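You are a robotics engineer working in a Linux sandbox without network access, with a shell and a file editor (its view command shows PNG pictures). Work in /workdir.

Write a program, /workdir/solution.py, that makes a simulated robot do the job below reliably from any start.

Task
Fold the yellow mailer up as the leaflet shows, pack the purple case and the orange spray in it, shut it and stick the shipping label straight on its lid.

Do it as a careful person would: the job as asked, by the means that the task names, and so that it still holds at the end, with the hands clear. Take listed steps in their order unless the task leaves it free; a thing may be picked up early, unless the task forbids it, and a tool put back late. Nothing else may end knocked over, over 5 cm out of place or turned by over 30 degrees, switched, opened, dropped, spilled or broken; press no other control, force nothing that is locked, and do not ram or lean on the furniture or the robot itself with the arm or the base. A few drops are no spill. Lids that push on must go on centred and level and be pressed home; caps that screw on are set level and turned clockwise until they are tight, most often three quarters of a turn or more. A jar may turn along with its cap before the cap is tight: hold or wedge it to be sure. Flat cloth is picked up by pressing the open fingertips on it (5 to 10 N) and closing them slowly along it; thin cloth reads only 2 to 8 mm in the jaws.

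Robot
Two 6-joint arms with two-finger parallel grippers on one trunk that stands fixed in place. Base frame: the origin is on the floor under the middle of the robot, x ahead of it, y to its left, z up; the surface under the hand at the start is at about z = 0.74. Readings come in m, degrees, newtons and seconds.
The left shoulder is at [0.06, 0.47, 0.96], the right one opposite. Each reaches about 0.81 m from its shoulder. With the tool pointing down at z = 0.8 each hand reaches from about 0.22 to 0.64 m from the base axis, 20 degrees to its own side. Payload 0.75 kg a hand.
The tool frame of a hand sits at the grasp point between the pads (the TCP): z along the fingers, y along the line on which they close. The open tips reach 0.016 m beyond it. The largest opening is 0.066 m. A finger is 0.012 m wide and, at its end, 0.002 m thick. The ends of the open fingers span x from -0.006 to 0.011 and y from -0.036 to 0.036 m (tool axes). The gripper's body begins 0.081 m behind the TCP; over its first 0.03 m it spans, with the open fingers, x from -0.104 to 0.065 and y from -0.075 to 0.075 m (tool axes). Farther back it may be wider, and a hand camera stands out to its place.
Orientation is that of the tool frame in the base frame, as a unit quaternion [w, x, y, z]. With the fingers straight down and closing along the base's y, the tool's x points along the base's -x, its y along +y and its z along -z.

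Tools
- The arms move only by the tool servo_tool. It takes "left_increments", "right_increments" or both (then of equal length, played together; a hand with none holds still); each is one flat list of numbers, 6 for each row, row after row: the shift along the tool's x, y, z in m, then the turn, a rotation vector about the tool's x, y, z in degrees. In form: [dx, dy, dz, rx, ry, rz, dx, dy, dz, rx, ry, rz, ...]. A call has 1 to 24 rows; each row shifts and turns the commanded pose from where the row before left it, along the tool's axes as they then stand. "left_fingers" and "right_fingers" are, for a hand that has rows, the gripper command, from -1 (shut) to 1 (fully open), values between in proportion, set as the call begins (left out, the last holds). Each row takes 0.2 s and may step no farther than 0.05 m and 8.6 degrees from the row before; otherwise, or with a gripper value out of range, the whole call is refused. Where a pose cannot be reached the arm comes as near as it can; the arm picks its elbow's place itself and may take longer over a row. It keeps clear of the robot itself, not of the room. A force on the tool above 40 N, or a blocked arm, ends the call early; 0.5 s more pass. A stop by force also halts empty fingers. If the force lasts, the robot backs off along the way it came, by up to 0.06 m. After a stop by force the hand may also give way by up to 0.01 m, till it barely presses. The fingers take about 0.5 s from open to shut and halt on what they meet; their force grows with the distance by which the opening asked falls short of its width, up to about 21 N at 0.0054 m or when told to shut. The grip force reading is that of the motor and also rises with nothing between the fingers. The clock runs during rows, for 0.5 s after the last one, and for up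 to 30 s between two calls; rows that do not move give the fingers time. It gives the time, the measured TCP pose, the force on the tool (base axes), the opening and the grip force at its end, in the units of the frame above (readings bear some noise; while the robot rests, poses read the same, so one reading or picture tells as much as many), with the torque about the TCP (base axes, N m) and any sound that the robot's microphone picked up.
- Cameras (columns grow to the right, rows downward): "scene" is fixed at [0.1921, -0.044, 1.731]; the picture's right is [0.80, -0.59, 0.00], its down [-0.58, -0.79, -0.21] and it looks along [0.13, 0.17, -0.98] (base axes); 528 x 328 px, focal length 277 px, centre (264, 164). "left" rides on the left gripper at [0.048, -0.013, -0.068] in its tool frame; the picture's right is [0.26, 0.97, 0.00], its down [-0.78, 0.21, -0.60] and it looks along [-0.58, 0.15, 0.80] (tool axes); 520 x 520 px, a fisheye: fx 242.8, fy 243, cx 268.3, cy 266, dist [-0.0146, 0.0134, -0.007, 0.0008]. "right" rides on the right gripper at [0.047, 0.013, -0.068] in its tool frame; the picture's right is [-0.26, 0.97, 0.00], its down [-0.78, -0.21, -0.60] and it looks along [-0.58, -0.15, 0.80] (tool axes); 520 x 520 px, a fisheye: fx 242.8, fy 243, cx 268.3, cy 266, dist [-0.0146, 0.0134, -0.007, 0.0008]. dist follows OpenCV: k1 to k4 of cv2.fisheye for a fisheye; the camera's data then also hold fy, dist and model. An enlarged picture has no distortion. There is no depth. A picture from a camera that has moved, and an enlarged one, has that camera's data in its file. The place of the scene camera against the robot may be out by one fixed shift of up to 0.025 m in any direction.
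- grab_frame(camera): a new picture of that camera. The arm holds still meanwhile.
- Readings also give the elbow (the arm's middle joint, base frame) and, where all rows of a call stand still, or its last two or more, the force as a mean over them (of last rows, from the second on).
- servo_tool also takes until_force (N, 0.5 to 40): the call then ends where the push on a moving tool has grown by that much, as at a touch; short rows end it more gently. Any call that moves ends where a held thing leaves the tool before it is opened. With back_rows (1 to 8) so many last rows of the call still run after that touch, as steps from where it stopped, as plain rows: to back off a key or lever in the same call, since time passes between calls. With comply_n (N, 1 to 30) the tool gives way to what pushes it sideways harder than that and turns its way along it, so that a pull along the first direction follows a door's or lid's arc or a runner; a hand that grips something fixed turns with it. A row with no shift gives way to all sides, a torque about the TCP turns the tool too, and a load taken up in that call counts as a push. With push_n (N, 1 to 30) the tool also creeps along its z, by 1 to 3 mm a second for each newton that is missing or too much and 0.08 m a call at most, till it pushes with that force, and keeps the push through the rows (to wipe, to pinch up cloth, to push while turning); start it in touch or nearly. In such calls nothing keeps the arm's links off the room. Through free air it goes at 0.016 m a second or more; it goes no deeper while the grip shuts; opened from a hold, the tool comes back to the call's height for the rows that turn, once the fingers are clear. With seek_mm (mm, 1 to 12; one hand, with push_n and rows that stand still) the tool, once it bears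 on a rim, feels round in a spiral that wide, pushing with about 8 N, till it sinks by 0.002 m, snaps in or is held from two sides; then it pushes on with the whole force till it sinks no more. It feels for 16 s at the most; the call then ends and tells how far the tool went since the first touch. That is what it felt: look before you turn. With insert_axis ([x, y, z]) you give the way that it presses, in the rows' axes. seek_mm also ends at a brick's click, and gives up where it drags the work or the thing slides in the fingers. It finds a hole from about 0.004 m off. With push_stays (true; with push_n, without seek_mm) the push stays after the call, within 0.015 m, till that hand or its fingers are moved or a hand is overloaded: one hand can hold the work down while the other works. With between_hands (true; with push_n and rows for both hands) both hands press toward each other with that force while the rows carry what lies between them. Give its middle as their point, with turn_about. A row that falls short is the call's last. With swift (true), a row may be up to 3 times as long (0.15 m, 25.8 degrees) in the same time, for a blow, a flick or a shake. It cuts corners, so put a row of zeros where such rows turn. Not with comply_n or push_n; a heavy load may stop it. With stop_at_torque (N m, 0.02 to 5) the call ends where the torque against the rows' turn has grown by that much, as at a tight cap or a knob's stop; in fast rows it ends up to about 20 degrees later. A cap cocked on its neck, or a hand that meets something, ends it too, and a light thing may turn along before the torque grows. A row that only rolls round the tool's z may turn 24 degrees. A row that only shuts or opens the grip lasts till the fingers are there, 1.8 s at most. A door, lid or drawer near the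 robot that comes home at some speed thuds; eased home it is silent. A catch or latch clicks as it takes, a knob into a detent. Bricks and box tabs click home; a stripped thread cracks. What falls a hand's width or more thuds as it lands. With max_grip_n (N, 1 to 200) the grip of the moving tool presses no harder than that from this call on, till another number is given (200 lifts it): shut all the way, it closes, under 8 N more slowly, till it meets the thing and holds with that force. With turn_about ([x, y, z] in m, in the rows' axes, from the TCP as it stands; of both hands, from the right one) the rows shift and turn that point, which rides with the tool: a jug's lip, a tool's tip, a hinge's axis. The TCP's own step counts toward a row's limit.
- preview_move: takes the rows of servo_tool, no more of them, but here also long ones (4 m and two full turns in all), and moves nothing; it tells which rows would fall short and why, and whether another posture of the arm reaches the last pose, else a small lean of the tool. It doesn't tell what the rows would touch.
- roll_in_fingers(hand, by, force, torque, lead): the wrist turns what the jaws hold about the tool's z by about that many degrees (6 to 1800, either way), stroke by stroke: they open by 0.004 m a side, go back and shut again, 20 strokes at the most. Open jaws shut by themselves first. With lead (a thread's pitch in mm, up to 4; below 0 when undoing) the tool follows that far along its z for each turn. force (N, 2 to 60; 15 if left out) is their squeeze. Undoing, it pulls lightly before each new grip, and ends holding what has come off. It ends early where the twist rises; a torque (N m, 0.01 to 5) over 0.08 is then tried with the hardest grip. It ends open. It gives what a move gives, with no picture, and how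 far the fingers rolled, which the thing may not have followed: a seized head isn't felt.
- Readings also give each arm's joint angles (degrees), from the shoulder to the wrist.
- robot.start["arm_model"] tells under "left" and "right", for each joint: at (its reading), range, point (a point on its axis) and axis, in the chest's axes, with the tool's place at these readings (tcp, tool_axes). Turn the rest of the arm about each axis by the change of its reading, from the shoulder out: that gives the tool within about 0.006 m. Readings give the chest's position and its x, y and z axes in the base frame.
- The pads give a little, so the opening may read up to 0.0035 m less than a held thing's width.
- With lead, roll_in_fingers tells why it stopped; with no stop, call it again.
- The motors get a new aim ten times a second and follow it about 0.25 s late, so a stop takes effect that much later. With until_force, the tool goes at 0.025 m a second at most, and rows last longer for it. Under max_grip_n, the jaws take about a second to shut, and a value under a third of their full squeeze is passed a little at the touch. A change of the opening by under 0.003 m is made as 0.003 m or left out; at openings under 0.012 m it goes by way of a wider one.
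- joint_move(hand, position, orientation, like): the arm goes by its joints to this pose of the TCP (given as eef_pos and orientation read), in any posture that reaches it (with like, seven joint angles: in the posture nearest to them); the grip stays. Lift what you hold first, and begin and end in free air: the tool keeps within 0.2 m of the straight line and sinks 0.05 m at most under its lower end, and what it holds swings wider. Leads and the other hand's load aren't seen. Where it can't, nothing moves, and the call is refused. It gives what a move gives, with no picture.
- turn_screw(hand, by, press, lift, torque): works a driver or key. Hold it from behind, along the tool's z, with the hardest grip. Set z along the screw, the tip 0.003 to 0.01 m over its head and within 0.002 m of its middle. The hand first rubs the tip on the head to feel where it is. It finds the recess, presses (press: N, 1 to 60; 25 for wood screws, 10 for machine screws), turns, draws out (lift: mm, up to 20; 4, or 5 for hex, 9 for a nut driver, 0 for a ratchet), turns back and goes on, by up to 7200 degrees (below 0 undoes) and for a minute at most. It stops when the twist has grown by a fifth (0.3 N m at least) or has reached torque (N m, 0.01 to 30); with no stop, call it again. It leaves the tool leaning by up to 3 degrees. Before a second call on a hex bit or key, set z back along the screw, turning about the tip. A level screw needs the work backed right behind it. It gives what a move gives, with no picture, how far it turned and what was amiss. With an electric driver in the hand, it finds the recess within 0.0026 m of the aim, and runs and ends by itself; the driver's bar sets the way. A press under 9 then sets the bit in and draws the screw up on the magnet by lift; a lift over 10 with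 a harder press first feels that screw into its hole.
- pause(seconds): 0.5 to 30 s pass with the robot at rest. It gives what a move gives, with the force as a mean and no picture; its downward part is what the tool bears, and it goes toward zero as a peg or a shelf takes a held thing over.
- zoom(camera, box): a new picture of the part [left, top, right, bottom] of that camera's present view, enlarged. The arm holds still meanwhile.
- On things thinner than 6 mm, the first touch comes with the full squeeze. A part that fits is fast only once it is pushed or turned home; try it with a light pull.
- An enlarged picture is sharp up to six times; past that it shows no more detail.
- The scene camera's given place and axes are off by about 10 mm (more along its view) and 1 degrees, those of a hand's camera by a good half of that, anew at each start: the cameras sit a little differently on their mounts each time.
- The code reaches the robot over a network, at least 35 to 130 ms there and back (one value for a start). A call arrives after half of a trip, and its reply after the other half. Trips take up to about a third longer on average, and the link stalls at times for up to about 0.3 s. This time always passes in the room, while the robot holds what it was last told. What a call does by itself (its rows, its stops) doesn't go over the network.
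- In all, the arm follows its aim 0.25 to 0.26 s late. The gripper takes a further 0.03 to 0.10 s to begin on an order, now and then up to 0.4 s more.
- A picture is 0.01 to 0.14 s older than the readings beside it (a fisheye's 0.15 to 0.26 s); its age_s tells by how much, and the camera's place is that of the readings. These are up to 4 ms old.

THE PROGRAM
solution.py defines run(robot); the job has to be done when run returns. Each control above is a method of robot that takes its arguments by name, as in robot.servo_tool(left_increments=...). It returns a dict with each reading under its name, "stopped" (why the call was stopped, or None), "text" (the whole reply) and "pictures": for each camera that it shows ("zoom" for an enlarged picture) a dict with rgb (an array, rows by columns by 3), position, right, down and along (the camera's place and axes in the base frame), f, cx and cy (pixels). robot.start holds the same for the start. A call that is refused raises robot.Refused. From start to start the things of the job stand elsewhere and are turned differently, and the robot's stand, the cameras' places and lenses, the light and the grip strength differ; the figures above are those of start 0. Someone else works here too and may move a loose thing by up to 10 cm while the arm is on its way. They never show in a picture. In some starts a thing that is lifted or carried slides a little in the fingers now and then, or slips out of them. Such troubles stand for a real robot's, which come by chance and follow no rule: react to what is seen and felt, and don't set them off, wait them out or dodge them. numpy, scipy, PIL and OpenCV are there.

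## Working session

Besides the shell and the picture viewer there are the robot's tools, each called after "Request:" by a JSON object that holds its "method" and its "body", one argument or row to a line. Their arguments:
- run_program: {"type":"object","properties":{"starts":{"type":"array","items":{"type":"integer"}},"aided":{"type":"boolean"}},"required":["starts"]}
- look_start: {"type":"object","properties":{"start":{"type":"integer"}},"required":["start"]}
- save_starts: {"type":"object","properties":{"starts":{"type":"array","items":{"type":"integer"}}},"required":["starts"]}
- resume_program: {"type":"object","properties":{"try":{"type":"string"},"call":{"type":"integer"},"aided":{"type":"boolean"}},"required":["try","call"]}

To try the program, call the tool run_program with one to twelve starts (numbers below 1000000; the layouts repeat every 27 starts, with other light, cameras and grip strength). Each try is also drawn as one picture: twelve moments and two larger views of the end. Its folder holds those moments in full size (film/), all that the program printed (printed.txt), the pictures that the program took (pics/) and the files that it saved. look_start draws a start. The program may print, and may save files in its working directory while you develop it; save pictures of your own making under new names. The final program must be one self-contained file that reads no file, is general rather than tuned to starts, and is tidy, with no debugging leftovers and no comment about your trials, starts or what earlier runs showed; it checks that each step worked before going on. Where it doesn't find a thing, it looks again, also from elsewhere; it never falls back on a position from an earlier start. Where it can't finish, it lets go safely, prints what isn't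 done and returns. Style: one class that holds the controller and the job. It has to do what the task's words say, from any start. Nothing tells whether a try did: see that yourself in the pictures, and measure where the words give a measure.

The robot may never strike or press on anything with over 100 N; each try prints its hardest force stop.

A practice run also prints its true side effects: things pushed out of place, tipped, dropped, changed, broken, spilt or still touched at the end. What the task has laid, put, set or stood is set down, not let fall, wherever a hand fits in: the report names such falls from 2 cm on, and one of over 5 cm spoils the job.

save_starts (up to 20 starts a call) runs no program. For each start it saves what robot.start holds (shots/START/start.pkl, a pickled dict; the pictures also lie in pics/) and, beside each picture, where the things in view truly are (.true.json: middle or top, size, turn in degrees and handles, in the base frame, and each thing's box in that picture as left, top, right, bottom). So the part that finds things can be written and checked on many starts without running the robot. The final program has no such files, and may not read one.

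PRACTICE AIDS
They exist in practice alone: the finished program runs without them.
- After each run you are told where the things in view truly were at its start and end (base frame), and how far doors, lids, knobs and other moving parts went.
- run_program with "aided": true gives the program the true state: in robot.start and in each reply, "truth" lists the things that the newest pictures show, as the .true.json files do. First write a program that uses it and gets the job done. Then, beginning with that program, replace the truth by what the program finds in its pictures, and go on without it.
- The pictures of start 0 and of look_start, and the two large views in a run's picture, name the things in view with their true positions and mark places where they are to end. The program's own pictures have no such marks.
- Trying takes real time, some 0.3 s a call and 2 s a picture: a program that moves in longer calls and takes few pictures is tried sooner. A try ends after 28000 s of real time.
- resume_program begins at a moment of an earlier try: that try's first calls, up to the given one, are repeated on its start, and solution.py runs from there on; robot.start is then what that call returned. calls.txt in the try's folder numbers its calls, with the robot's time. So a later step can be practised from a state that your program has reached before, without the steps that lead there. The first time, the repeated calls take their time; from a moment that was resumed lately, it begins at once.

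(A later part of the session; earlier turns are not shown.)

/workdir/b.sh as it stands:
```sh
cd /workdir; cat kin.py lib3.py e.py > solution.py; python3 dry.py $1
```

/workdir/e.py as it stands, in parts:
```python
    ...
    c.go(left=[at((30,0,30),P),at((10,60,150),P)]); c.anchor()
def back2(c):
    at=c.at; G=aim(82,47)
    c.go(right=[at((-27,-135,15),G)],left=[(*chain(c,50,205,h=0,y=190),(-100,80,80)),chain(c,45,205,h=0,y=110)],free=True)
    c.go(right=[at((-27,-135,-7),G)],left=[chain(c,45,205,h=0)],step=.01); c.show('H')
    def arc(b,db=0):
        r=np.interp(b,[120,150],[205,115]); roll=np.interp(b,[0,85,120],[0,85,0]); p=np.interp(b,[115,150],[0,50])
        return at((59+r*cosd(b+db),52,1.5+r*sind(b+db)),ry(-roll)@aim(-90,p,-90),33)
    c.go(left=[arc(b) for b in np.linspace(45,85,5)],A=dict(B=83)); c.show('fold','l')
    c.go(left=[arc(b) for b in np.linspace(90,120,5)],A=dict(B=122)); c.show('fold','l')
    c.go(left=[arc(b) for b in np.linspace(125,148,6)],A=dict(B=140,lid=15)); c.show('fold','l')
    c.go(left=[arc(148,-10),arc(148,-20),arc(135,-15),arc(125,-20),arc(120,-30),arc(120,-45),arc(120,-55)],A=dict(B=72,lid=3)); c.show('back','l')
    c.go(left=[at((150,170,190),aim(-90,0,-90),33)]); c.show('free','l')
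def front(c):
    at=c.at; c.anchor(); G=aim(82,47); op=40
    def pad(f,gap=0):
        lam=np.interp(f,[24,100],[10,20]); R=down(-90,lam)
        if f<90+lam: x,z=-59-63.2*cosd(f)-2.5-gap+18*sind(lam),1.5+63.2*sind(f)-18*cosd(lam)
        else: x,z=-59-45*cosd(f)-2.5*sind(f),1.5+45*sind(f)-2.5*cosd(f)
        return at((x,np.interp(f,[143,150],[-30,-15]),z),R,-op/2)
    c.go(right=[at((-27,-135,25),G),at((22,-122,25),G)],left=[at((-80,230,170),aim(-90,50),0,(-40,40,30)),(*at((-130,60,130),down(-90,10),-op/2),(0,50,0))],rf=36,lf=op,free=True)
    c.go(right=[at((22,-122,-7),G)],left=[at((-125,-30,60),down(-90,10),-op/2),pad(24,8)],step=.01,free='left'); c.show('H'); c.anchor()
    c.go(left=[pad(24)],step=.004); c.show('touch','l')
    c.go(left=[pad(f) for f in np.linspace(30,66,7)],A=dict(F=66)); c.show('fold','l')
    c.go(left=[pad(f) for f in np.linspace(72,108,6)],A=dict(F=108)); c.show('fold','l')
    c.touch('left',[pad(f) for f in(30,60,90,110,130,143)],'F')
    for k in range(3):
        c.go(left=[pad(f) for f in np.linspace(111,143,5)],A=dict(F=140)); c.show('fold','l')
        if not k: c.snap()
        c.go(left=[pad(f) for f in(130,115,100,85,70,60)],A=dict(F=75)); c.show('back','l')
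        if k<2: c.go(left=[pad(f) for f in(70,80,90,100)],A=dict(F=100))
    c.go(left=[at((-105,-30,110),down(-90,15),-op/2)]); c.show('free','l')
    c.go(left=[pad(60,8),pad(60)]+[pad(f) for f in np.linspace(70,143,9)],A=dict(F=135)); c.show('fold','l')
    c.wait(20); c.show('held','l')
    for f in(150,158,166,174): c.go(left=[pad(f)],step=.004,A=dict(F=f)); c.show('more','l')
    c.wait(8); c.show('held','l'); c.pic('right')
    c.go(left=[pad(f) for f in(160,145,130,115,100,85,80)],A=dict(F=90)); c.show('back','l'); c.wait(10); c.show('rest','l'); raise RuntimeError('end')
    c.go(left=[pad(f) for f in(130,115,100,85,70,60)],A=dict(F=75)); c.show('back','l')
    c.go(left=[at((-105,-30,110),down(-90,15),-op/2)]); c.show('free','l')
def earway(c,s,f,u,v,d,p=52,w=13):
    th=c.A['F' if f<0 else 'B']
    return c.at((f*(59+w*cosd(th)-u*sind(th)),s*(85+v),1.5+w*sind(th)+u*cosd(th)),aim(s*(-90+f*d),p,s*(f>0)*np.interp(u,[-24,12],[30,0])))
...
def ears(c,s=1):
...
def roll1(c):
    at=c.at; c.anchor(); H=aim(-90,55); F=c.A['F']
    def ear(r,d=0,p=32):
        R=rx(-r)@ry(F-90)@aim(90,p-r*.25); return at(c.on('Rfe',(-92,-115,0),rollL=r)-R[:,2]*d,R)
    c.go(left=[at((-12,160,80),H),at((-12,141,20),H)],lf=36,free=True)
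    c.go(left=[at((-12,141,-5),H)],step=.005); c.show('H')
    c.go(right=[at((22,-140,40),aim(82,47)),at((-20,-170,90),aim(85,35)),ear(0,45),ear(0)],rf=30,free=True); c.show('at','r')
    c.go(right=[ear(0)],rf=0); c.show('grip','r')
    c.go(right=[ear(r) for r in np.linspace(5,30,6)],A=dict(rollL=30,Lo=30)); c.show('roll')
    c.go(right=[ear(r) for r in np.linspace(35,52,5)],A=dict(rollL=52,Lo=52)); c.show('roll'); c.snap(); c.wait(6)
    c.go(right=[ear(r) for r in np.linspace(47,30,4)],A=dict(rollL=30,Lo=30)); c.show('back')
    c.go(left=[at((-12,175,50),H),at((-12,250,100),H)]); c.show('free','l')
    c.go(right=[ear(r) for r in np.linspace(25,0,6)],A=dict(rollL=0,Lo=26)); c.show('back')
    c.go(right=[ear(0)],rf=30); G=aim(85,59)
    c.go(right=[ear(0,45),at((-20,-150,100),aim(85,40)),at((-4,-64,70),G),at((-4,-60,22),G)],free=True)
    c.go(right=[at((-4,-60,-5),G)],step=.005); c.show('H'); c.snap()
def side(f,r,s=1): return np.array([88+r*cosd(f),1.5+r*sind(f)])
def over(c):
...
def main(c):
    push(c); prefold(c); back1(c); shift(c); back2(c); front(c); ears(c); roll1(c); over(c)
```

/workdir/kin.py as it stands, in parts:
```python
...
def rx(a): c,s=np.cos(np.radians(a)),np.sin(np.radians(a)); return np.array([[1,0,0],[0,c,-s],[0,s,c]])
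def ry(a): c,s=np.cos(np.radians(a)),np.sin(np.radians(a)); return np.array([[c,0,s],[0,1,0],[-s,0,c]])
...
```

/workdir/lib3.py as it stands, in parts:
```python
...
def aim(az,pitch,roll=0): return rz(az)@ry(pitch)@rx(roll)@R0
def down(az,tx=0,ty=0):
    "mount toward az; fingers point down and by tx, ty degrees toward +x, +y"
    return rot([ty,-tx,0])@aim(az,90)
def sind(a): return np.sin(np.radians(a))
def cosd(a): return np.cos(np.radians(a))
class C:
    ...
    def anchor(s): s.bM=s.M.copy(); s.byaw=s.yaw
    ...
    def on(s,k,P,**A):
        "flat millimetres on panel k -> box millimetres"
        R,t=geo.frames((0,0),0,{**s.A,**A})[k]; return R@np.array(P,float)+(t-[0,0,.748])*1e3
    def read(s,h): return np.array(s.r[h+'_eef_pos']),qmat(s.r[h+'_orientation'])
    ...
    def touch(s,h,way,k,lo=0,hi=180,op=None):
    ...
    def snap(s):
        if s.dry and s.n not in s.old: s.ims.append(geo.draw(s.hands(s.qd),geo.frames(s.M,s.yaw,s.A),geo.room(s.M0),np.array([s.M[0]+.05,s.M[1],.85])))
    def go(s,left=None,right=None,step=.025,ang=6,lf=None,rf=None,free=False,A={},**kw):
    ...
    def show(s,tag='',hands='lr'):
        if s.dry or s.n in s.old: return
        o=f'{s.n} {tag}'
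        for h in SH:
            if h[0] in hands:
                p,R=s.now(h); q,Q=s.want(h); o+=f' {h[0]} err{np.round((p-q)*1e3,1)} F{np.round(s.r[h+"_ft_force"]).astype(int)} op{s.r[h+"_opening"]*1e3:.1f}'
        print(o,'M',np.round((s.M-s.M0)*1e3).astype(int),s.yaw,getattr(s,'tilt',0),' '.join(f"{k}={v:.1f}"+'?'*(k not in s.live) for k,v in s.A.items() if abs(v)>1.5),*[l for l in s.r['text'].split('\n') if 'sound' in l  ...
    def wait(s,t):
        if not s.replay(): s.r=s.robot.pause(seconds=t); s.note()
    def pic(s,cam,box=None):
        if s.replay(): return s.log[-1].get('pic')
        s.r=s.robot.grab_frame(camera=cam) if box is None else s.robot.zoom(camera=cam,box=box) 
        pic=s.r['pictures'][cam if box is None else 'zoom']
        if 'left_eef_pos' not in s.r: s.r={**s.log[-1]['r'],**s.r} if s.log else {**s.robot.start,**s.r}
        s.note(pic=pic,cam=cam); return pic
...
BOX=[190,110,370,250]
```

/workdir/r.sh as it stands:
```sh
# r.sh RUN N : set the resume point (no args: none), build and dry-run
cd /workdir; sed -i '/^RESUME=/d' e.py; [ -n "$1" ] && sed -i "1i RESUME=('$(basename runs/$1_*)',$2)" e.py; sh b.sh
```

Request:
{"method": "resume_program", "body": {
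  "try": "035_start0",
  "call": 49,
  "aided": true
}}

```text
start 0: the program ran to its end; ended at 180 s after 8 calls; force stops 0; side effects: order box right side is still touched; picture: runs/039_start0/film.png
truly, at the start (base frame, m): yellow mailer middle [0.3, 0.076, 0.749], turned -90.0 degrees; purple case middle [0.306, 0.376, 0.759], turned -174.0 degrees; yellow mailer inside top [0.304, 0.076, 0.751], turned -90.0 degrees; orange spray middle [0.539, 0.348, 0.765], turned -96.0 degrees; shipping label middle [0.41, -0.236, 0.823], turned -90.0 degrees; yellow mailer right back ear middle [0.389, -0.035, 0.749], turned to 0.0 degrees (shut 90.0, open 0.0); yellow mailer right outer wall middle [0.3, -0.044, 0.749], turned to 0.0 degrees (shut 90.0, open 0.0); yellow mailer right wall top middle [0.3, -0.079, 0.749], turned to -0.0 degrees (shut 90.0, open 0.0); yellow mailer right inner wall middle [0.3, -0.113, 0.749], turned to -0.0 degrees (shut 90.0, open 0.0); yellow mailer back wall middle [0.391, 0.076, 0.749], turned to -0.0 degrees (shut 90.0, open 0.0); packing board middle [0.392, 0.076, 0.744], turned -90.0 degrees; yellow mailer right lid wing middle [0.48, -0.024, 0.749], turned to 0.0 degrees (shut 90.0, open 0.0); yellow mailer right front ear middle [0.211, -0.035, 0.749], turned to -0.0 degrees (shut 90.0, open 0.0); yellow mailer lid middle [0.479, 0.076, 0.749], turned to 0.0 degrees (shut 90.0, open 0.0); yellow mailer front wall middle [0.21, 0.076, 0.749], turned to 0.0 degrees (shut 90.0, open 0.0); label feeder middle [0.453, -0.236, 0.785], turned -90.0 degrees
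truly, at the end (base frame, m): yellow mailer middle [0.396, 0.09, 0.749], turned -91.0 degrees; purple case middle [0.306, 0.376, 0.759], turned -174.0 degrees; yellow mailer inside top [0.4, 0.09, 0.751], turned -91.0 degrees; orange spray middle [0.54, 0.349, 0.765], turned -96.0 degrees; shipping label middle [0.41, -0.236, 0.823], turned -90.0 degrees; yellow mailer right outer wall middle [0.394, -0.03, 0.749], turned to -0.0 degrees (shut 90.0, open 0.0); yellow mailer right wall top middle [0.394, -0.064, 0.749], turned to 0.7 degrees (shut 90.0, open 0.0); yellow mailer front wall middle [0.338, 0.091, 0.781], turned to 92.1 degrees (shut 90.0, open 0.0); yellow mailer right back ear middle [0.465, -0.022, 0.777], turned to -0.8 degrees (shut 90.0, open 0.0); yellow mailer right inner wall middle [0.393, -0.099, 0.75], turned to -0.0 degrees (shut 90.0, open 0.0); yellow mailer right front ear middle [0.325, -0.017, 0.78], turned to -26.7 degrees (shut 90.0, open 0.0); packing board middle [0.392, 0.076, 0.744], turned -90.0 degrees; yellow mailer right lid wing middle [0.493, -0.011, 0.864], turned to -0.1 degrees (shut 90.0, open 0.0); yellow mailer back wall middle [0.467, 0.09, 0.779], turned to 67.6 degrees (shut 90.0, open 0.0); yellow mailer left front ear middle [0.328, 0.2, 0.78], turned to -26.7 degrees (shut 90.0, open 0.0); yellow mailer lid middle [0.494, 0.089, 0.863], turned to 6.6 degrees (shut 90.0, open 0.0)
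truly, parts that move: yellow mailer right back ear turns from 90 (shut) to 0 (open) degrees: 0 at the start, -0.9 to 0 on the way, -0.8 at the end; yellow mailer right outer wall turns from 90 (shut) to 0 (open) degrees: 0 at the start, 0 to 0 on the way, -0 at the end; yellow mailer right wall top turns from 90 (shut) to 0 (open) degrees: -0 at the start, -0 to 0.7 on the way, 0.7 at the end; yellow mailer right inner wall turns from 90 (shut) to 0 (open) degrees: -0 at the start, -0 to -0 on the way, -0 at the end; yellow mailer back wall turns from 90 (shut) to 0 (open) degrees: -0 at the start, -0 to 68.3 on the way, 67.6 at the end; yellow mailer right lid wing turns from 90 (shut) to 0 (open) degrees: 0 at the start, -0.1 to 0 on the way, -0.1 at the end; yellow mailer right front ear turns from 90 (shut) to 0 (open) degrees: -0 at the start, -56.7 to -0 on the way, -26.7 at the end; yellow mailer lid turns from 90 (shut) to 0 (open) degrees: 0 at the start, 0 to 6.7 on the way, 6.6 at the end
50 more l err[-2.8 -5.4  4.9] F[  4 -14   0] op39.9 M [93 15] 0.0 0 lid=6.6 B=68.3 F=136.7 Rfe=-3.5 Lfe=-3.5
51 more l err[-3.1 -5.   8. ] F[-16  15  13] op40.6 M [94 15] 0.0 0 lid=6.6 B=68.2 F=140.4 Rfe=-6.2 Lfe=-5.8
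52 more l err[-3.7 -5.  12. ] F[-17  12  19] op40.3 M [94 15] -1.0 0 lid=6.6 B=68.2 F=143.7 Rfe=-12.8 Lfe=-12.7
53 more l err[-2.3 -6.2 16.7] F[-17  14  25] op40.6 M [95 14] -1.0 0 lid=6.6 B=67.6 F=146.7 Rfe=-20.3 Lfe=-20.3
54 held l err[ 0.7 -6.  11.3] F[-8  5 13] op39.6 M [96 14] -1.0 0 lid=6.6 B=67.6 F=156.2 Rfe=-56.5 Lfe=-56.5
56 back l err[ 1.4  2.2 -2.9] F[  7 -13  -5] op39.6 M [96 14] -1.0 0 lid=6.6 B=67.6 F=92.2 Rfe=-26.7 Lfe=-26.7
57 rest l err[-0.1  2.9 -2.1] F[ 4 -6 -4] op39.6 M [96 14] -1.0 0 lid=6.6 B=67.6 F=92.1 Rfe=-26.7 Lfe=-26.7
ERR end
```

```bash
cd /workdir
python3 - <<'E'
s=open('e.py').read()
i=s.index('def back2(c)'); j=s.index('def earway')
s=s[:i]+'''def back2(c):
    at=c.at; G=aim(82,47)
    def arc(b,gap=0,y=48):
        k=[45,80,105,120,150]; r,az,p=[np.interp(b,k,v) for v in([205,160,95,56,56],[-112,-120,-125,-130,-132],[0,10,25,40,45])]; d=4.5+gap
        return at((59+r*cosd(b)+d*sind(b),y,1.5+r*sind(b)-d*cosd(b)),aim(az,p,-90))
    c.go(right=[at((-30,-135,15),G)],left=[(*arc(45,10,190),(-100,80,80)),arc(45,15,110)],free=True,rf=36)
    c.go(right=[at((-30,-135,-5),G)],left=[arc(45,15)],step=.01,free='left'); c.show('H'); c.anchor()
    c.go(left=[arc(b) for b in np.linspace(45,80,5)],A=dict(B=78)); c.show('fold','l')
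    c.go(left=[arc(b) for b in np.linspace(85,120,8)],A=dict(B=120)); c.show('fold','l')
    c.go(left=[arc(b) for b in np.linspace(125,150,6)],A=dict(B=142)); c.show('fold','l')
    c.go(left=[arc(b) for b in np.linspace(155,168,3)],step=.004,A=dict(B=155,Lbe=-40,Rbe=-40)); c.show('press','l')
    def lid(a,gap=0,y=-50):
        return at((1+(135*cosd(a)-(5+gap)*sind(a)),y,27+135*sind(a)+(5+gap)*cosd(a)),aim(np.interp(a,[95,150],[62,80]),np.interp(a,[95,150],[20,12]),np.interp(a,[95,150],[0,0])))
    c.go(right=[at((-30,-165,45),G),at((-100,-175,90),aim(80,25)),lid(155,14,-150),lid(155,14)],rf=0,free=True); c.show('under')
    c.go(right=[lid(a) for a in np.linspace(152,92,9)],A=dict(lid=-60)); c.show('lid'); c.snap(); c.wait(5); c.show('held')
    c.go(right=[lid(a) for a in np.linspace(100,130,4)]+[lid(135,10),lid(135,10,-160)],A=dict(lid=-30)); c.show('lid')
    c.go(right=[at((-30,-175,90),G),at((-30,-135,15),G)],rf=36,free=True)
    c.go(right=[at((-30,-135,-5),G)],step=.005); c.show('H')
    def off(b,y=48): return at((59+50*cosd(b)+4.5*sind(b),y,1.5+50*sind(b)-4.5*cosd(b)),aim(np.interp(b,[90,150],[-115,-132]),np.interp(b,[90,150],[18,45]),np.interp(b,[90,150],[-40,-90])))
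    c.go(left=[off(b) for b in np.linspace(150,100,6)],A=dict(B=102,Lbe=-27,Rbe=-27)); c.show('back','l')
    c.go(left=[off(90,70),off(80,100),off(70,160),at((130,220,130),aim(-100,40,-40))],A=dict(B=92)); c.show('free','l'); c.pic('scene',BOX)
def front(c):
    at=c.at; c.anchor(); G=aim(82,47); op=40
    def pad(f,gap=0):
        lam=np.interp(f,[24,100],[10,20]); R=down(-90,lam); r=np.interp(f,[110,140],[45,54])
        if f<90+lam: x,z=-59-63.2*cosd(f)-2.5-gap+18*sind(lam),1.5+63.2*sind(f)-18*cosd(lam)
        else: x,z=-59-r*cosd(f)-2.5*sind(f),1.5+r*sind(f)-2.5*cosd(f)
        return at((x,20,z),R,-op/2)
    c.go(right=[at((-27,-135,25),G),at((22,-130,25),G)],left=[at((-80,230,170),aim(-90,50),0,(-40,40,30)),(*at((-130,60,130),down(-90,10),-op/2),(0,50,0))],rf=36,lf=op,free=True)
    c.go(right=[at((22,-130,-5),G)],left=[at((-125,20,60),down(-90,10),-op/2),pad(24,8)],step=.01,free='left'); c.show('H'); c.anchor()
    c.go(left=[pad(24)],step=.004); c.show('touch','l')
    c.go(left=[pad(f) for f in np.linspace(30,108,13)],A=dict(F=108)); c.show('fold','l')
    c.go(left=[pad(f) for f in np.linspace(114,150,6)],A=dict(F=142)); c.show('fold','l')
    c.go(left=[pad(f) for f in np.linspace(155,170,4)],step=.004,A=dict(F=157,Lfe=-50,Rfe=-50)); c.show('press','l'); c.snap(); c.wait(10); c.show('held','l')
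    c.go(left=[pad(f) for f in(155,140,125,110,95,85,78)],A=dict(F=92,Lfe=-27,Rfe=-27)); c.show('back','l')
    c.go(left=[at((-85,20,110),down(-90,15),-op/2)]); c.show('free','l')
'''+s[j:]
s=s.replace("front(c); ears(c); roll1(c); over(c)","front(c); return; ears(c); roll1(c); over(c)")
open('e.py','w').write(s)
E
cat runs/033_start0/calls.txt | cut -c1-60 | head -30; grep -n "" runs/033_start0/printed.txt | cut -c1-150 | head
```

```text
1 5.4 s servo_tool
2 6.3 s servo_tool
3 8.1 s servo_tool
4 9.3 s servo_tool
5 12.2 s servo_tool
6 13.8 s servo_tool
7 18.6 s servo_tool
8 20.0 s servo_tool
9 21.6 s servo_tool
10 23.4 s servo_tool
11 27.7 s servo_tool
12 31.9 s servo_tool
13 37.4 s servo_tool
14 40.0 s servo_tool
15 41.4 s servo_tool
16 46.9 s servo_tool
17 50.1 s servo_tool
18 52.5 s servo_tool
19 57.5 s servo_tool
20 63.0 s servo_tool
21 66.8 s servo_tool
22 68.2 s servo_tool
23 70.4 s servo_tool
24 72.6 s servo_tool
25 78.1 s servo_tool
26 80.5 s servo_tool
27 82.4 s servo_tool
28 85.0 s servo_tool
29 89.5 s servo_tool
30 92.8 s servo_tool
1:18 free l err[ 0.5 -0.1 -3.3] F[14 -1 -6] op65.3 M [48  8] -1.0 0 B=42.9 F=24.4
2:23 shift l err[ 0.6 -1.3  1.1] F[-11  11   4] op65.3 M [83  5] 0.0 2 B=37.1 F=24.8
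3:27 H l err[ 1.2 -0.5  0.8] F[-17   4   5] op65.3 r err[ 2.3  4.4 12. ] F[ -9 -11  17] op50.2 M [85  9] 0.0 0 B=36.9 F=24.8
4:28 fold l err[ 2.9  0.5 -1.6] F[12 -3 -6] op65.7 M [85  9] 0.0 0 lid=4.2 B=82.5 F=24.8
5:29 fold l err[2.2 1.2 1.2] F[ 9 -2 -8] op65.3 M [84 10] 1.0 0 lid=6.5 B=119.4 F=24.8
6:30 fold l err[5.7 0.9 5.2] F[1 1 9] op64.4 M [84 10] 1.0 0 Rbe=-6.8 lid=48.5 B=140.3 F=16.0
7:31 back l err[0.6 1.7 1. ] F[-12   2   2] op65.3 M [84 11] 1.0 0 lid=22.2 B=75.0 F=24.5
8:32 free l err[1.5 1.  3.3] F[-11  -2   3] op65.3 M [84 11] 1.0 0 lid=22.2? B=75.0 F=24.5
```

```bash
cd /workdir && sed -i 's/arc(45,15,110)\],free=True,rf=36)/arc(45,15,110)],free=True,rf=36,lf=0)/; s/arc(45,10,190)/arc(40,10,190)/; s/arc(45,15,110)/arc(38,15,110)/; s/left=\[arc(45,15)\]/left=[arc(38,15)]/; s/np.linspace(45,80,5)\],A=dict(B=78)/np.linspace(40,80,6)],A=dict(B=78)/' e.py && sh r.sh 035 24
```

```text
ERR unreachable left [0.6116 0.2697 0.8702] None
```

```bash
cd /workdir && python3 - <<'E'
s=open('e.py').read()
s=s.replace("k=[45,80,105,120,150]; r,az,p=[np.interp(b,k,v) for v in([205,160,95,56,56],[-112,-120,-125,-130,-132],[0,10,25,40,45])]; d=4.5+gap","k=[40,65,85,105,120,150]; r,az,p,d=[np.interp(b,k,v) for v in([195,190,160,100,56,56],[-90,-112,-122,-126,-130,-132],[0,0,8,25,40,45],[14,7,5,4.5,4.5,4.5])]; d+=gap")
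open('e.py','w').write(s)
E
sh r.sh 035 24
```

```text
ERR unreachable left [0.6137 0.231  0.8516] [ -2.002   67.1344  55.1253 -91.4874  88.4416  33.3354]
```

```bash
cd /workdir && sed -i 's/\[195,190,160,100,56,56\],\[-90,-112,/[192,188,160,100,56,56],[-82,-108,/; s/\[14,7,5,4.5,4.5,4.5\]/[17,8,5,4.5,4.5,4.5]/' e.py && sh r.sh 035 24
```

```text
25 J {'l': [-6, 65, 65, -103, 78, 41], 'r': [44, 34, 111, 96, 27, -123]} | l.f/Lw=1 l.rail/spray=-11
27 J {'l': [-12, 67, 61, -106, 73, 39], 'r': [44, 38, 111, 101, 27, -129]} | r.f/board=-9 r.f/Ro=-1 r.f/Rt=-1 r.f/table=-1 r.f/Ri=0 l.cam/Lw=-0
28 J {'l': [-15, 55, 65, -82, 97, 31]} | l.f/Lw=2 l.f/tuck=-1 l.f/lid=-1
29 J {'l': [-24, 49, 76, -52, 77, 37]} | l.f/B=-1
30 J {'l': [-26, 47, 82, -49, 72, 38]} | 
31 J {'l': [-27, 48, 84, -50, 69, 40]} | l.f/Lbe=4 l.rail/Lbe=4
ERR unreachable right [ 0.2636 -0.0764  0.8259] [  47.5148   31.2745  139.4312  145.7007   66.2484 -174.5989]
```

```bash
cd /workdir && python3 - <<'E'
s=open('e.py').read()
s=s.replace("[0,0,8,25,40,45],[17,8","[8,4,8,25,40,45],[15,8")
s=s.replace("def arc(b,gap=0,y=48):","def arc(b,gap=0,y=0):").replace("d+=gap\n","d+=gap; y=y or np.interp(b,[40,85],[56,48])\n")
s=s.replace("1.5+r*sind(b)-d*cosd(b)),aim(az,p,-90))","1.5+r*sind(b)-d*cosd(b)),aim(az,p,np.interp(b,[65,105],[-50,-90])))")
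s=s.replace("np.interp(a,[95,150],[0,0])","np.interp(a,[95,150],[30,30])").replace("at((-100,-175,90),aim(80,25))","at((-100,-175,90),aim(80,25,30))")
open('e.py','w').write(s)
E
sh r.sh 035 24
```

```text
25 J {'l': [-6, 60, 68, -96, 73, 77], 'r': [44, 34, 111, 96, 27, -123]} | 
27 J {'l': [-12, 61, 65, -99, 68, 76], 'r': [44, 38, 111, 101, 27, -129]} | r.f/board=-9 r.f/Ro=-1 r.f/Rt=-1 r.f/table=-1 r.f/Ri=0 l.cam/Lw=4
28 J {'l': [-15, 54, 65, -81, 97, 56]} | l.f/lid=-1 l.f/tuck=-1 l.f/Lw=1
29 J {'l': [-24, 49, 76, -52, 77, 37]} | l.f/Lw=-1 l.f/B=-1
30 J {'l': [-26, 47, 82, -49, 72, 38]} | 
31 J {'l': [-27, 48, 84, -50, 69, 40]} | l.f/Lbe=4 l.rail/Lbe=4
32 J {'r': [60, 40, 121, 159, 63, -142]} | r.rail/platform=3 r.cam/platform=3 r.body/platform=1 r.wrist/platform=0 r.f/tuck=-0
33 J {'r': [55, 26, 111, 166, 29, -137]} | l.cam/Lw=-1 l.rail/lid=5
35 J {'r': [47, 25, 141, 151, 65, -141]} | 
36 J {'r': [44, 34, 111, 96, 27, -123]} dqr=13 | 
37 J {'r': [44, 38, 111, 101, 27, -129]} | r.f/Ro=-1 r.f/board=-9 r.f/Rt=-1 r.f/table=-1 r.f/Ri=0
38 J {'l': [-18, 54, 79, -71, 80, 85]} | l.rail/Lw=-1 l.f/Lw=-0 l.body/Lw=5
39 J {'l': [1, 35, 85, -54, 77, 80]} | l.f/Lbe=-1 l.rail/spray=-10 l.body/spray=-5
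41 J {'l': [-62, 11, 110, 9, 55, 21], 'r': [40, 38, 101, 78, 30, -107]} | 
42 J {'l': [-63, 30, 106, 12, 40, 15], 'r': [40, 42, 100, 85, 29, -115]} | r.f/board=-9 r.f/Ro=-1 r.f/table=-1 r.f/Rt=-1 r.f/Ri=3 r.body/feeder=1 l.f/F=1
43 J {'l': [-62, 31, 105, 12, 40, 16]} | 
44 J {'l': [-57, 30, 99, 23, 43, 14]} | l.f/F=-1
45 J {'l': [-55, 33, 96, 23, 41, 17]} | l.mount/r mount=6
46 J {'l': [-54, 36, 95, 24, 40, 16]} | 
48 J {'l': [-60, 28, 102, 20, 43, 14]} | 
49 J {'l': [-61, 20, 100, 14, 53, 19]} | 
```

```bash
cd /workdir && python3 - <<'E'
s=open('e.py').read()
i=s.index('def back2(c)'); j=s.index('def side(f')
s=s[:i]+'''def front(c):
    at=c.at; c.anchor(); G=aim(84,50); op=40
    def pad(f,gap=0):
        lam=np.interp(f,[24,100],[10,20]); R=down(-90,lam); r=np.interp(f,[110,140],[45,54])
        if f<90+lam: x,z=-59-63.2*cosd(f)-2.5-gap+18*sind(lam),1.5+63.2*sind(f)-18*cosd(lam)
        else: x,z=-59-r*cosd(f)-2.5*sind(f),1.5+r*sind(f)-2.5*cosd(f)
        return at((x,30,z),R,-op/2)
    c.go(right=[at((24,-122,25),G)],left=[(*at((-130,60,130),down(-90,10),-op/2),(0,50,0))],rf=36,lf=op,free=True)
    c.go(right=[at((24,-122,-3),G)],left=[at((-125,30,60),down(-90,10),-op/2),pad(24,8)],step=.01,free='left'); c.show('H'); c.anchor()
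    c.go(left=[pad(24)],step=.004); c.show('touch','l')
    c.go(left=[pad(f) for f in np.linspace(30,108,13)],A=dict(F=108)); c.show('fold','l')
    c.go(left=[pad(f) for f in np.linspace(114,150,6)],A=dict(F=142)); c.show('fold','l')
    c.go(left=[pad(f) for f in np.linspace(155,170,4)],step=.004,A=dict(F=157,Lfe=-50,Rfe=-50)); c.show('press','l'); c.wait(10); c.show('held','l')
    c.go(left=[pad(f) for f in(155,140,125,110,95,85,78)],A=dict(F=92,Lfe=-27,Rfe=-27)); c.show('back','l')
    c.go(left=[at((-85,30,110),down(-90,15),-op/2)]); c.show('free','l')
def back2(c):
    at=c.at; G=aim(84,50)
    def arc(b,gap=0,y=0):
        k=[40,65,85,105,120,150]; r,az,p,d=[np.interp(b,k,v) for v in([192,188,160,100,56,56],[-82,-108,-122,-124,-122,-110],[8,4,8,25,40,55],[15,8,5,4.5,4.5,4.5])]; d+=gap; y=y or np.interp(b,[40,85],[56,46])
        return at((59+r*cosd(b)+d*sind(b),y,1.5+r*sind(b)-d*cosd(b)),aim(az,p,np.interp(b,[65,105],[-50,-90])))
    c.go(right=[at((24,-122,25),G),at((-27,-128,25),G)],left=[(*at((60,200,190),aim(-85,40,-50)),None),(*arc(40,10,190),None),arc(38,15,110)],free=True,lf=0)
    c.go(right=[at((-27,-128,-3),G)],left=[arc(38,15)],step=.01,free='left'); c.show('H'); c.anchor()
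    c.go(left=[arc(b) for b in np.linspace(40,80,6)],A=dict(B=78)); c.show('fold','l')
    c.go(left=[arc(b) for b in np.linspace(85,120,8)],A=dict(B=120)); c.show('fold','l')
    c.go(left=[arc(b) for b in np.linspace(125,150,6)],A=dict(B=142)); c.show('fold','l')
    c.go(left=[arc(b) for b in np.linspace(155,170,4)],step=.004,A=dict(B=155,lid=-6,Lbe=-40,Rbe=-40)); c.show('press','l'); c.snap(); c.wait(10); c.show('held','l')
    def off(b,y=46): return at((59+55*cosd(b)+4.5*sind(b),y,1.5+55*sind(b)-4.5*cosd(b)),aim(*[np.interp(b,[90,120,150],v) for v in([-128,-122,-110],[28,40,55])],-90))
    c.go(left=[off(b) for b in np.linspace(155,95,7)],A=dict(B=96,lid=0,Lbe=-27,Rbe=-27)); c.show('back','l')
    c.go(left=[off(80),at((110,110,100),aim(-120,35,-70)),at((110,190,130),aim(-100,45,-40))],A=dict(B=92)); c.show('free','l'); c.pic('scene',BOX)
def earway(c,s,f,u,v,d,p=52,w=15,roll=0):
    th=min(c.A['F' if f<0 else 'B'],92)
    return c.at((f*(59+w*cosd(th)-u*sind(th)),s*(85+v),1.5+w*sind(th)+u*cosd(th)),aim(s*(-90+f*d),p,s*roll))
EAR=[(-45,36,-10,52),(-20,42,-10,52),(12,43,-5,52),(28,31,5,52),(34,8,20,52),(33,-14,30,52),(29,-30,35,52)]
def ears(c,s=1):
    at=c.at; c.anchor(); h='left' if s>0 else 'right'; n='L' if s>0 else 'R'
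    for f in(1,-1):
        k=n+('fe' if f<0 else 'be'); W=[earway(c,s,f,*e) for e in EAR]; W0=earway(c,s,f,-48,70,-10,w=45)
        if f<0: c.go(left=[at((-30,185,60),aim(-90,52)),at((-100,180,50),aim(-80,52))],free=True)
        c.go(**{h:[W0,W[0]]},step=.015,free=True); c.touch(h,W,k,-40)
        c.go(**{h:W[1:5]},step=.008,A={k:80}); c.show(k,h[0])
        c.go(**{h:W[5:]},step=.008,A={k:135}); c.show(k,h[0]); c.snap(); c.wait(6)
        c.go(**{h:[earway(c,s,f,34,0,28),earway(c,s,f,34,25,10),earway(c,s,f,40,70,0,w=45)]},step=.012,A={k:80}); c.show(k,h[0])
def roll1(c):
    at=c.at; c.anchor(); H=aim(-84,55); F=min(92,c.A['F']); e=c.A.get('Rfe',0)
    def ear(r,d=0,p=32):
        R=rx(-r)@ry(F-90)@aim(90+e*.6,p-r*.25); return at(c.on('Rfe',(-92,-115,0),rollL=r,Rfe=e)-R[:,2]*d,R)
    c.go(left=[at((-22,160,80),H),at((-22,141,20),H)],lf=30,free=True)
    c.go(left=[at((-22,141,-2),H)],step=.005); c.show('H')
    c.go(right=[at((-27,-150,50),aim(84,50)),at((-40,-180,95),aim(80,40)),ear(0,45),ear(0)],rf=30,free=True); c.show('at','r')
    c.go(right=[ear(0)],rf=0); c.show('grip','r')
    c.go(right=[ear(r) for r in np.linspace(5,52,10)],A=dict(rollL=52,Lo=52)); c.show('roll'); c.snap(); c.wait(6)
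    c.go(right=[ear(r) for r in np.linspace(47,30,4)],A=dict(rollL=30,Lo=30)); c.show('back')
    c.go(left=[at((-22,175,50),H),at((-22,250,100),H)]); c.show('free','l')
    c.go(right=[ear(r) for r in np.linspace(25,0,6)],A=dict(rollL=0,Lo=26)); c.show('back')
    c.go(right=[ear(0)],rf=30); G=aim(74,60); c.anchor()
    c.go(right=[ear(0,45),at((-50,-150,110),aim(80,45)),at((-20,-70,100),G),at((-13,-56,22),G)],free=True,rf=0)
    c.go(right=[at((-13,-56,-4),G)],step=.005); c.show('H'); c.snap()
'''+s[j:]
s=s.replace("back2(c); front(c); return; ears(c)","front(c); back2(c); ears(c)").replace("X=-10;","X=-20;")
open('e.py','w').write(s)
E
sh r.sh 035 24
```

```text
25 J {'l': [-62, 11, 110, 9, 55, 21], 'r': [41, 39, 96, 66, 31, -96]} | 
26 J {'l': [-63, 29, 108, 12, 39, 15], 'r': [41, 43, 96, 72, 30, -102]} | r.f/board=-7 r.f/Ro=-1 r.f/table=1 l.f/F=1
27 J {'l': [-62, 30, 107, 12, 39, 16]} | 
28 J {'l': [-57, 29, 101, 23, 41, 14]} | l.f/F=-1
29 J {'l': [-54, 32, 98, 23, 40, 17]} | r.f/Rfe=6 l.mount/r mount=4
30 J {'l': [-53, 35, 97, 24, 38, 16]} | 
32 J {'l': [-59, 27, 104, 20, 42, 14]} | 
33 J {'l': [-60, 19, 102, 14, 52, 19]} | 
34 J {'l': [-6, 60, 68, -96, 73, 77], 'r': [45, 34, 107, 78, 27, -106]} | 
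36 J {'l': [-12, 61, 65, -99, 68, 76], 'r': [45, 38, 107, 86, 26, -115]} | r.f/board=-7 r.f/Ro=-1 r.f/table=1 r.f/Rt=3 l.cam/Lw=4
37 J {'l': [-15, 54, 65, -81, 96, 56]} | l.f/lid=-1 l.f/tuck=-1 l.f/Lw=2
38 J {'l': [-23, 46, 83, -56, 70, 36]} | l.f/Lw=-1 r.mount/Rw=-0 l.f/B=-1
39 J {'l': [-30, 36, 98, -51, 49, 23]} | 
40 J {'l': [-30, 38, 100, -53, 46, 25]} | l.f/Lw=4
42 J {'l': [-20, 56, 68, -60, 84, 37]} | l.cam/Lw=-0 r.mount/Rw=0 l.f/Lbe=6
43 J {'l': [-5, 31, 91, -52, 71, 76]} | 
45 J {'l': [-16, 42, 90, -52, 53, 116]} | 
   touch Lbe -38(104,139) -8(106,135) 26(102,137) 50(104,137) 86(77,119) 122(77,118) 144(77,126)
46 J {'l': [-29, 28, 122, -95, 23, 126]} | l.mount/Lw=-1 l.f/Lbe=-1 l.mount/lid=1 l.body/Lw=3 l.mount/tuck=5
47 J {'l': [-38, 29, 119, -124, 10, 134]} | l.mount/lid=-1 l.mount/tuck=-1 l.rail/Lw=-1
49 J {'l': [-16, 24, 120, -65, 41, 124]} dql=11 | 
50 J {'l': [-20, 8, 150, -94, 31, 143]} dql=11 | 
51 J {'l': [-34, 18, 145, -117, 27, 155]} | 
   touch Lfe -38(104,139) -8(106,135) 26(102,137) 50(104,137) 86(77,119) 122(77,118) 144(77,126)
52 J {'l': [-26, 32, 113, -60, 46, 129]} | l.f/Lfe=-1 l.rail/Lw=-1
53 J {'l': [-30, 38, 101, -51, 55, 127]} | l.f/Lbe=-1 l.rail/lid=-1 l.body/Lw=-1 l.wrist/Lw=-1
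55 J {'l': [-17, 20, 128, -70, 39, 128]} | 
56 J {'l': [-23, 23, 129, -79, 30, 129]} | 
57 J {'l': [-23, 27, 129, -85, 29, 136]} | l.f/Lo=-1 l.f/board=-5 l.f/Lt=-1 l.f/Li=2 l.f/table=3
58 J {'r': [51, 33, 123, 146, 38, -160]} dqr=16 | 
59 J {'r': [51, 33, 123, 146, 38, -160]} | r.f/Rfe=-1
60 J {'r': [67, 36, 62, -7, 63, -9]} dqr=51 | l.rail/Lw=3 l.rail/lid=3
62 J {'r': [60, 22, 101, 10, 23, -22]} dqr=11 | 
63 J {'l': [-2, 6, 133, -54, 47, 119]} | 
64 J {'r': [51, 33, 123, 146, 38, -160]} dqr=47 | 
65 J {'r': [51, 33, 123, 146, 38, -160]} | 
66 J {'r': [54, 42, 85, 24, 28, -37]} dqr=26 | r.f/Rfe=-0 r.rail/Rw=0
67 J {'r': [54, 45, 85, 26, 25, -40]} | r.f/floor=-1 r.f/board=-7 r.f/table=1 r.rail/Rfe=3
68 J {'l': [-1, 27, 132, -79, 54, 170]} | l.f/Li=5
69 J {'l': [-33, 13, 116, -40, 39, 170]} | l.f/Li=-1
71 J {'l': [-39, 17, 110, -28, 41, 158]} | 
72 J {'l': [-38, 17, 111, -28, 40, 159]} | 
73 J {'l': [-37, 16, 113, -29, 40, 161]} | 
74 J {'l': [-36, 16, 114, -30, 39, 162]} | 
75 J {'l': [-39, 22, 112, -29, 36, 160]} | l.f/Lo=-0 l.f/Lt=3 l.f/Lfe=3
76 J {'l': [-44, 29, 104, -9, 42, 139]} | l.rail/r mount=-5
78 J {'l': [-43, 29, 104, -9, 42, 140]} | 
79 J {'l': [-43, 29, 104, -9, 42, 140]} | l.f/Lfe=4 l.f/Lo=1
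80 J {'l': [-43, 29, 105, -9, 42, 140]} | 
81 J {'l': [-43, 29, 105, -9, 42, 140]} | l.f/Lfe=4 l.f/Lo=1
82 J {'l': [-43, 28, 106, -9, 41, 141]} | 
83 J {'l': [-43, 28, 106, -9, 41, 141]} | l.f/Lfe=5 l.f/Lo=2
84 J {'l': [-42, 28, 107, -9, 41, 141]} | l.f/Lt=5
85 J {'l': [-42, 28, 107, -9, 41, 141]} | l.f/Lfe=4 l.f/Lt=1 l.f/Lo=1
86 J {'l': [-42, 28, 107, -9, 41, 141]} | l.f/Lfe=-1 l.f/Lo=-1 l.f/Lt=-1
88 J {'l': [-42, 28, 107, -9, 41, 141]} | 
```

```bash
cd /workdir && python3 - <<'E'
s=open('e.py').read()
s=s.replace("def back2(c):\n    at=c.at; G=aim(84,50)","def back2(c):\n    at=c.at; G=aim(82,47)").replace("(-27,-128,","(-27,-135,").replace("def off(b,y=46)","def off(b,y=56)")
s=s.replace("""    c.go(left=[off(80),at((110,110,100),aim(-120,35,-70)),at((110,190,130),aim(-100,45,-40))],A=dict(B=92)); c.show('free','l'); c.pic('scene',BOX)
""","""    c.go(left=[off(78),at((110,110,100),aim(-120,35,-70)),at((100,170,170),aim(-100,20,-40))],A=dict(B=92)); c.show('free','l')
def lean(c):
    at=c.at; c.anchor(); B,L=c.A['B'],c.A['lid']
    def tuck(l,y=50):
        b=np.interp(l,[-75,-25,L],[94,97,B]); t=max(0,-l*.2); return at(c.on('tuck',(264,y,0),B=b,lid=l,tuck=t),ry(-(b+l+t))@aim(-90,0,-90))
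    c.go(left=[tuck(L,150),tuck(L)],lf=44,free=True); c.show('at','l'); c.go(left=[tuck(L)],lf=0)
    c.go(left=[tuck(l) for l in np.linspace(-8,-35,4)],A=dict(B=96,lid=-35,tuck=7)); c.show('lean','l')
    c.go(left=[tuck(l) for l in np.linspace(-43,-75,5)],A=dict(B=94,lid=-75,tuck=15)); c.show('lean','l'); c.snap(); c.wait(4)
    c.go(left=[tuck(l) for l in np.linspace(-68,-38,4)],A=dict(B=92,lid=-38,tuck=0)); c.show('back','l'); c.go(left=[tuck(-38)],lf=44)
    c.go(left=[tuck(-38,150),(*at((110,190,120),aim(-100,45)),None)]); c.show('free','l'); c.pic('scene',BOX)
""")
s=s.replace("back2(c); ears(c)","back2(c); lean(c); ears(c)").replace("X=-20;","X=-8;")
s=s.replace("EAR=[(-45,36,-10,52),(-20,42,-10,52),(12,43,-5,52),(28,31,5,52),(34,8,20,52),(33,-14,30,52),(29,-30,35,52)]","EAR=[(-45,36,-15,45),(-20,42,-15,48),(12,43,-12,52),(28,31,-5,52),(34,8,8,52),(33,-14,18,52),(29,-30,24,52)]")
s=s.replace("c.go(**{h:[W0,W[0]]},step=.015,free=True)","c.go(**{h:[W0,W[0]]},step=.015,free=True,lf=0)").replace("earway(c,s,f,-48,70,-10,w=45)","earway(c,s,f,-48,70,-15,45,w=45)").replace("earway(c,s,f,34,0,28),earway(c,s,f,34,25,10)","earway(c,s,f,34,0,15),earway(c,s,f,34,25,5)")
s=s.replace("H=aim(-84,55); F=min(92,c.A['F']); e=c.A.get('Rfe',0)","H=aim(-90,55); F=min(92,c.A['F']); e=0").replace("(-22,1","(-12,1").replace("(-22,250","(-12,250")
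s=s.replace("ear(0,45),ear(0)],rf=30","ear(0,45),ear(0)],rf=66").replace("at((-27,-150,50),aim(84,50)),at((-40,-180,95),aim(80,40))","at((-27,-150,50),aim(82,47)),at((-40,-180,95),aim(85,40))")
s=s.replace("c.go(right=[ear(0)],rf=30); G=aim(74,60)","c.go(right=[ear(0)],rf=40); G=aim(85,60)").replace("at((-50,-150,110),aim(80,45)),at((-20,-70,100),G),at((-13,-56,22),G)],free=True,rf=0)","at((-30,-150,110),aim(85,45)),at((-4,-70,90),G),at((-4,-60,22),G)],free=True)").replace("at((-13,-56,-4),G)","at((-4,-60,-4),G)")
s=s.replace("c.go(right=[ear(0)],rf=0); c.show('grip','r')","c.go(right=[ear(0)],rf=0,A=dict(Rfe=0)); c.show('grip','r')").replace("ear(0)],rf=40)","ear(0)],rf=30)")
open('e.py','w').write(s)
E
sh r.sh 035 24 | grep -v '[0-9]\]} | $'
```

```text
26 J {'l': [-63, 29, 108, 12, 39, 15], 'r': [41, 43, 96, 72, 30, -102]} | r.f/board=-7 r.f/Ro=-1 r.f/table=1 l.f/F=1
28 J {'l': [-57, 29, 101, 23, 41, 14]} | l.f/F=-1
29 J {'l': [-54, 32, 98, 23, 40, 17]} | r.f/Rfe=6 l.mount/r mount=4
36 J {'l': [-12, 61, 65, -99, 68, 76], 'r': [44, 38, 110, 100, 27, -128]} | r.f/board=-7 r.f/Ro=-1 r.f/Rt=-1 r.f/table=1 r.f/Ri=1 l.cam/Lw=4
37 J {'l': [-15, 54, 65, -81, 96, 56]} | l.f/lid=-1 l.f/tuck=-1 l.f/Lw=2
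38 J {'l': [-23, 46, 83, -56, 70, 36]} | l.f/Lw=-1 l.f/B=-1
40 J {'l': [-30, 38, 100, -53, 46, 25]} | l.f/Lw=4
42 J {'l': [-19, 55, 70, -59, 85, 38]} | l.f/Lw=1 l.f/Lbe=1 l.cam/Lw=0
44 J {'l': [-17, 30, 111, -107, 78, 144]} | l.cam/Lw=3
45 J {'l': [-17, 30, 111, -107, 78, 144]} | l.f/tuck=-1
   touch Lbe - -10(104,137) 26(104,139) 50(77,125) 86(77,120) 122(77,119) 144(77,127)
54 J {'l': [-26, 31, 117, -79, 31, 122]} | l.f/Lbe=-1
55 J {'l': [-34, 30, 117, -97, 17, 120]} | l.rail/Lw=0
58 J {'l': [-20, 8, 150, -94, 31, 143]} dql=11 | 
59 J {'l': [-33, 22, 149, -135, 37, 171]} dql=13 | l.rail/platform=4
   touch Lfe - -10(104,137) 26(104,139) 50(77,125) 86(77,120) 122(77,119) 144(77,127)
60 J {'l': [-27, 29, 120, -71, 38, 129]} | l.f/Lfe=-1
61 J {'l': [-31, 35, 108, -58, 47, 125]} | l.f/Lbe=-1 l.rail/Lw=-1 l.rail/lid=2
65 J {'l': [-21, 29, 124, -75, 33, 132]} | l.f/Lo=-1 l.f/board=-5 l.f/Lt=-1 l.f/table=3 l.f/Li=3
67 J {'r': [43, 37, 114, 111, 45, -144]} | r.f/Rfe=-1
68 J {'r': [60, 42, 49, 11, 75, -28]} dqr=18 | r.cam/Ri=4
70 J {'r': [52, 26, 93, 37, 40, -59]} dqr=14 | 
72 J {'r': [43, 37, 114, 111, 45, -144]} dqr=17 | 
74 J {'r': [50, 44, 81, 32, 35, -56]} dqr=17 | 
75 J {'r': [51, 47, 81, 34, 33, -59]} | r.rail/Rw=-1 r.f/floor=-1 r.f/board=-7 r.f/Rfe=5 r.f/table=1 r.rail/Rfe=4
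76 J {'l': [-1, 28, 129, -78, 54, 170]} | l.f/Li=6
77 J {'l': [-32, 15, 114, -39, 40, 170]} | l.f/Li=-1
83 J {'l': [-37, 23, 109, -28, 37, 160]} | l.f/Lo=-0 l.f/Lt=3 l.f/Lfe=3
84 J {'l': [-43, 30, 101, -9, 44, 140]} | l.rail/r mount=1
87 J {'l': [-42, 30, 102, -9, 43, 141]} | l.f/Lfe=5 l.f/Lo=2
89 J {'l': [-42, 30, 103, -9, 43, 141]} | l.f/Lfe=5 l.f/Lo=2
91 J {'l': [-41, 29, 104, -9, 42, 142]} | l.f/Lfe=4 l.f/Lo=1
92 J {'l': [-41, 29, 104, -9, 42, 142]} | l.f/Lt=5
93 J {'l': [-41, 29, 104, -9, 42, 142]} | l.f/Lfe=4 l.f/Lbe=4 l.f/Lt=1 l.f/Lo=2
94 J {'l': [-41, 29, 104, -9, 42, 142]} | l.f/Lfe=-1 l.f/Lbe=1 l.f/Lo=-1 l.f/Lt=-1
```

```bash
cd /workdir && sed -i 's/w=15,roll=0)/w=15,roll=-45)/; s/(-4,-70,90)/(-12,-70,90)/; s/(-4,-60,/(-12,-61,/g; s/aim(-90,52)),at((-100,180,50),aim(-80,52))/aim(-90,52,-45)),at((-100,180,50),aim(-80,52,-45))/; s/aim(-100,45)),None/aim(-100,45,-45)),None/' e.py && sh r.sh 035 24 | grep -v '[0-9]\]} | $' | sed -n '10,24p'
```

```text
45 J {'l': [-17, 30, 111, -107, 78, 144]} | l.f/tuck=-1
   touch Lbe - -12(82,140) 22(73,134) 46(73,132) 84(77,116) 122(77,119) 144(77,126)
54 J {'l': [-25, 31, 117, -78, 31, 77]} | l.mount/Lw=-1 l.f/Lbe=-1
55 J {'l': [-34, 31, 117, -97, 17, 75]} | l.cam/Lfe=6
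59 J {'l': [-32, 22, 149, -134, 37, 125]} dql=13 | 
   touch Lfe - -8(88,140) 24(84,138) 50(77,126) 86(77,121) 120(77,124) 142(77,131)
60 J {'l': [-26, 30, 119, -71, 38, 84]} | l.f/Lfe=-1
61 J {'l': [-30, 35, 107, -58, 47, 80]} | l.f/Lbe=-0 l.rail/Lw=3
65 J {'l': [-21, 29, 124, -75, 33, 132]} | l.f/Lo=-1 l.f/board=-5 l.f/Lt=-1 l.f/table=3 l.f/Li=3
67 J {'r': [43, 37, 114, 111, 45, -144]} | r.f/Rfe=-1
68 J {'r': [60, 42, 49, 11, 75, -28]} dqr=18 | r.cam/Ri=4
70 J {'r': [52, 26, 93, 37, 40, -59]} dqr=14 | 
72 J {'r': [43, 37, 114, 111, 45, -144]} dqr=17 | 
74 J {'r': [51, 43, 83, 32, 34, -56]} dqr=17 | r.f/F=4 r.f/Rfe=1
75 J {'r': [51, 46, 83, 35, 32, -59]} | r.f/F=1 r.f/Rfe=-1 r.f/floor=-1 r.f/board=-7 r.f/table=1 r.rail/Rw=4 r.rail/Rfe=4
```

```bash
cd /workdir && python3 - <<'E'
s=open('e.py').read()
s=s.replace("aim(s*(-90+f*d),p,s*roll))","aim(s*(-90+f*d),p,s*(roll if f<0 else np.interp(v,[-14,31],[-35,0]))))").replace("aim(-100,45,-45)),None","aim(-100,45)),None")
s=s.replace("at((-12,-61,22),G)],free=True)","at((-12,-61,22),G)],free=True); c.go(right=[at((-12,-61,22),G)],rf=16)").replace("G=aim(85,60)","G=aim(86,60)").replace("at((-12,-70,90),G),at((-12,-61,22),G)],free=True); c.go(right=[at((-12,-61,22),G)],rf=16)","at((-12,-70,90),G)],free=True); c.go(right=[at((-12,-61,22),G)],rf=16,free=True)")
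open('e.py','w').write(s)
E
sh r.sh 035 24 | grep -v '[0-9]\]} | $' | sed -n '11,26p'
```

```text
   touch Lbe - -10(104,137) 26(104,139) 50(77,125) 86(78,119) 122(77,120) 144(76,123)
54 J {'l': [-25, 31, 117, -78, 31, 104]} | l.f/Lbe=-1
59 J {'l': [-32, 22, 149, -134, 37, 125]} dql=13 | 
   touch Lfe - -8(88,140) 24(84,138) 50(77,126) 86(77,121) 120(77,124) 142(77,131)
60 J {'l': [-26, 30, 119, -71, 38, 84]} | l.f/Lfe=-1
61 J {'l': [-30, 35, 107, -58, 47, 80]} | l.f/Lbe=-0 l.rail/Lw=3
65 J {'l': [-21, 29, 124, -75, 33, 132]} | l.f/Lo=-1 l.f/board=-5 l.f/Lt=-1 l.f/table=3 l.f/Li=3
67 J {'r': [43, 37, 114, 111, 45, -144]} | r.f/Rfe=-1
68 J {'r': [60, 42, 49, 11, 75, -28]} dqr=18 | r.cam/Ri=4
70 J {'r': [52, 26, 93, 37, 40, -59]} dqr=14 | 
72 J {'r': [43, 37, 114, 111, 45, -144]} dqr=17 | 
74 J {'r': [50, 35, 83, 28, 42, -52]} dqr=17 | 
76 J {'r': [51, 46, 82, 35, 32, -60]} | r.f/floor=-1 r.f/board=-7 r.f/table=1 r.f/Rfe=6 r.rail/Rw=3 r.rail/Rfe=4
77 J {'l': [-1, 28, 129, -78, 54, 170]} | l.f/Li=6
78 J {'l': [-32, 15, 114, -39, 40, 170]} | l.f/Li=-1
84 J {'l': [-37, 23, 109, -28, 37, 160]} | l.f/Lo=-0 l.f/Lt=3 l.f/Lfe=3
```

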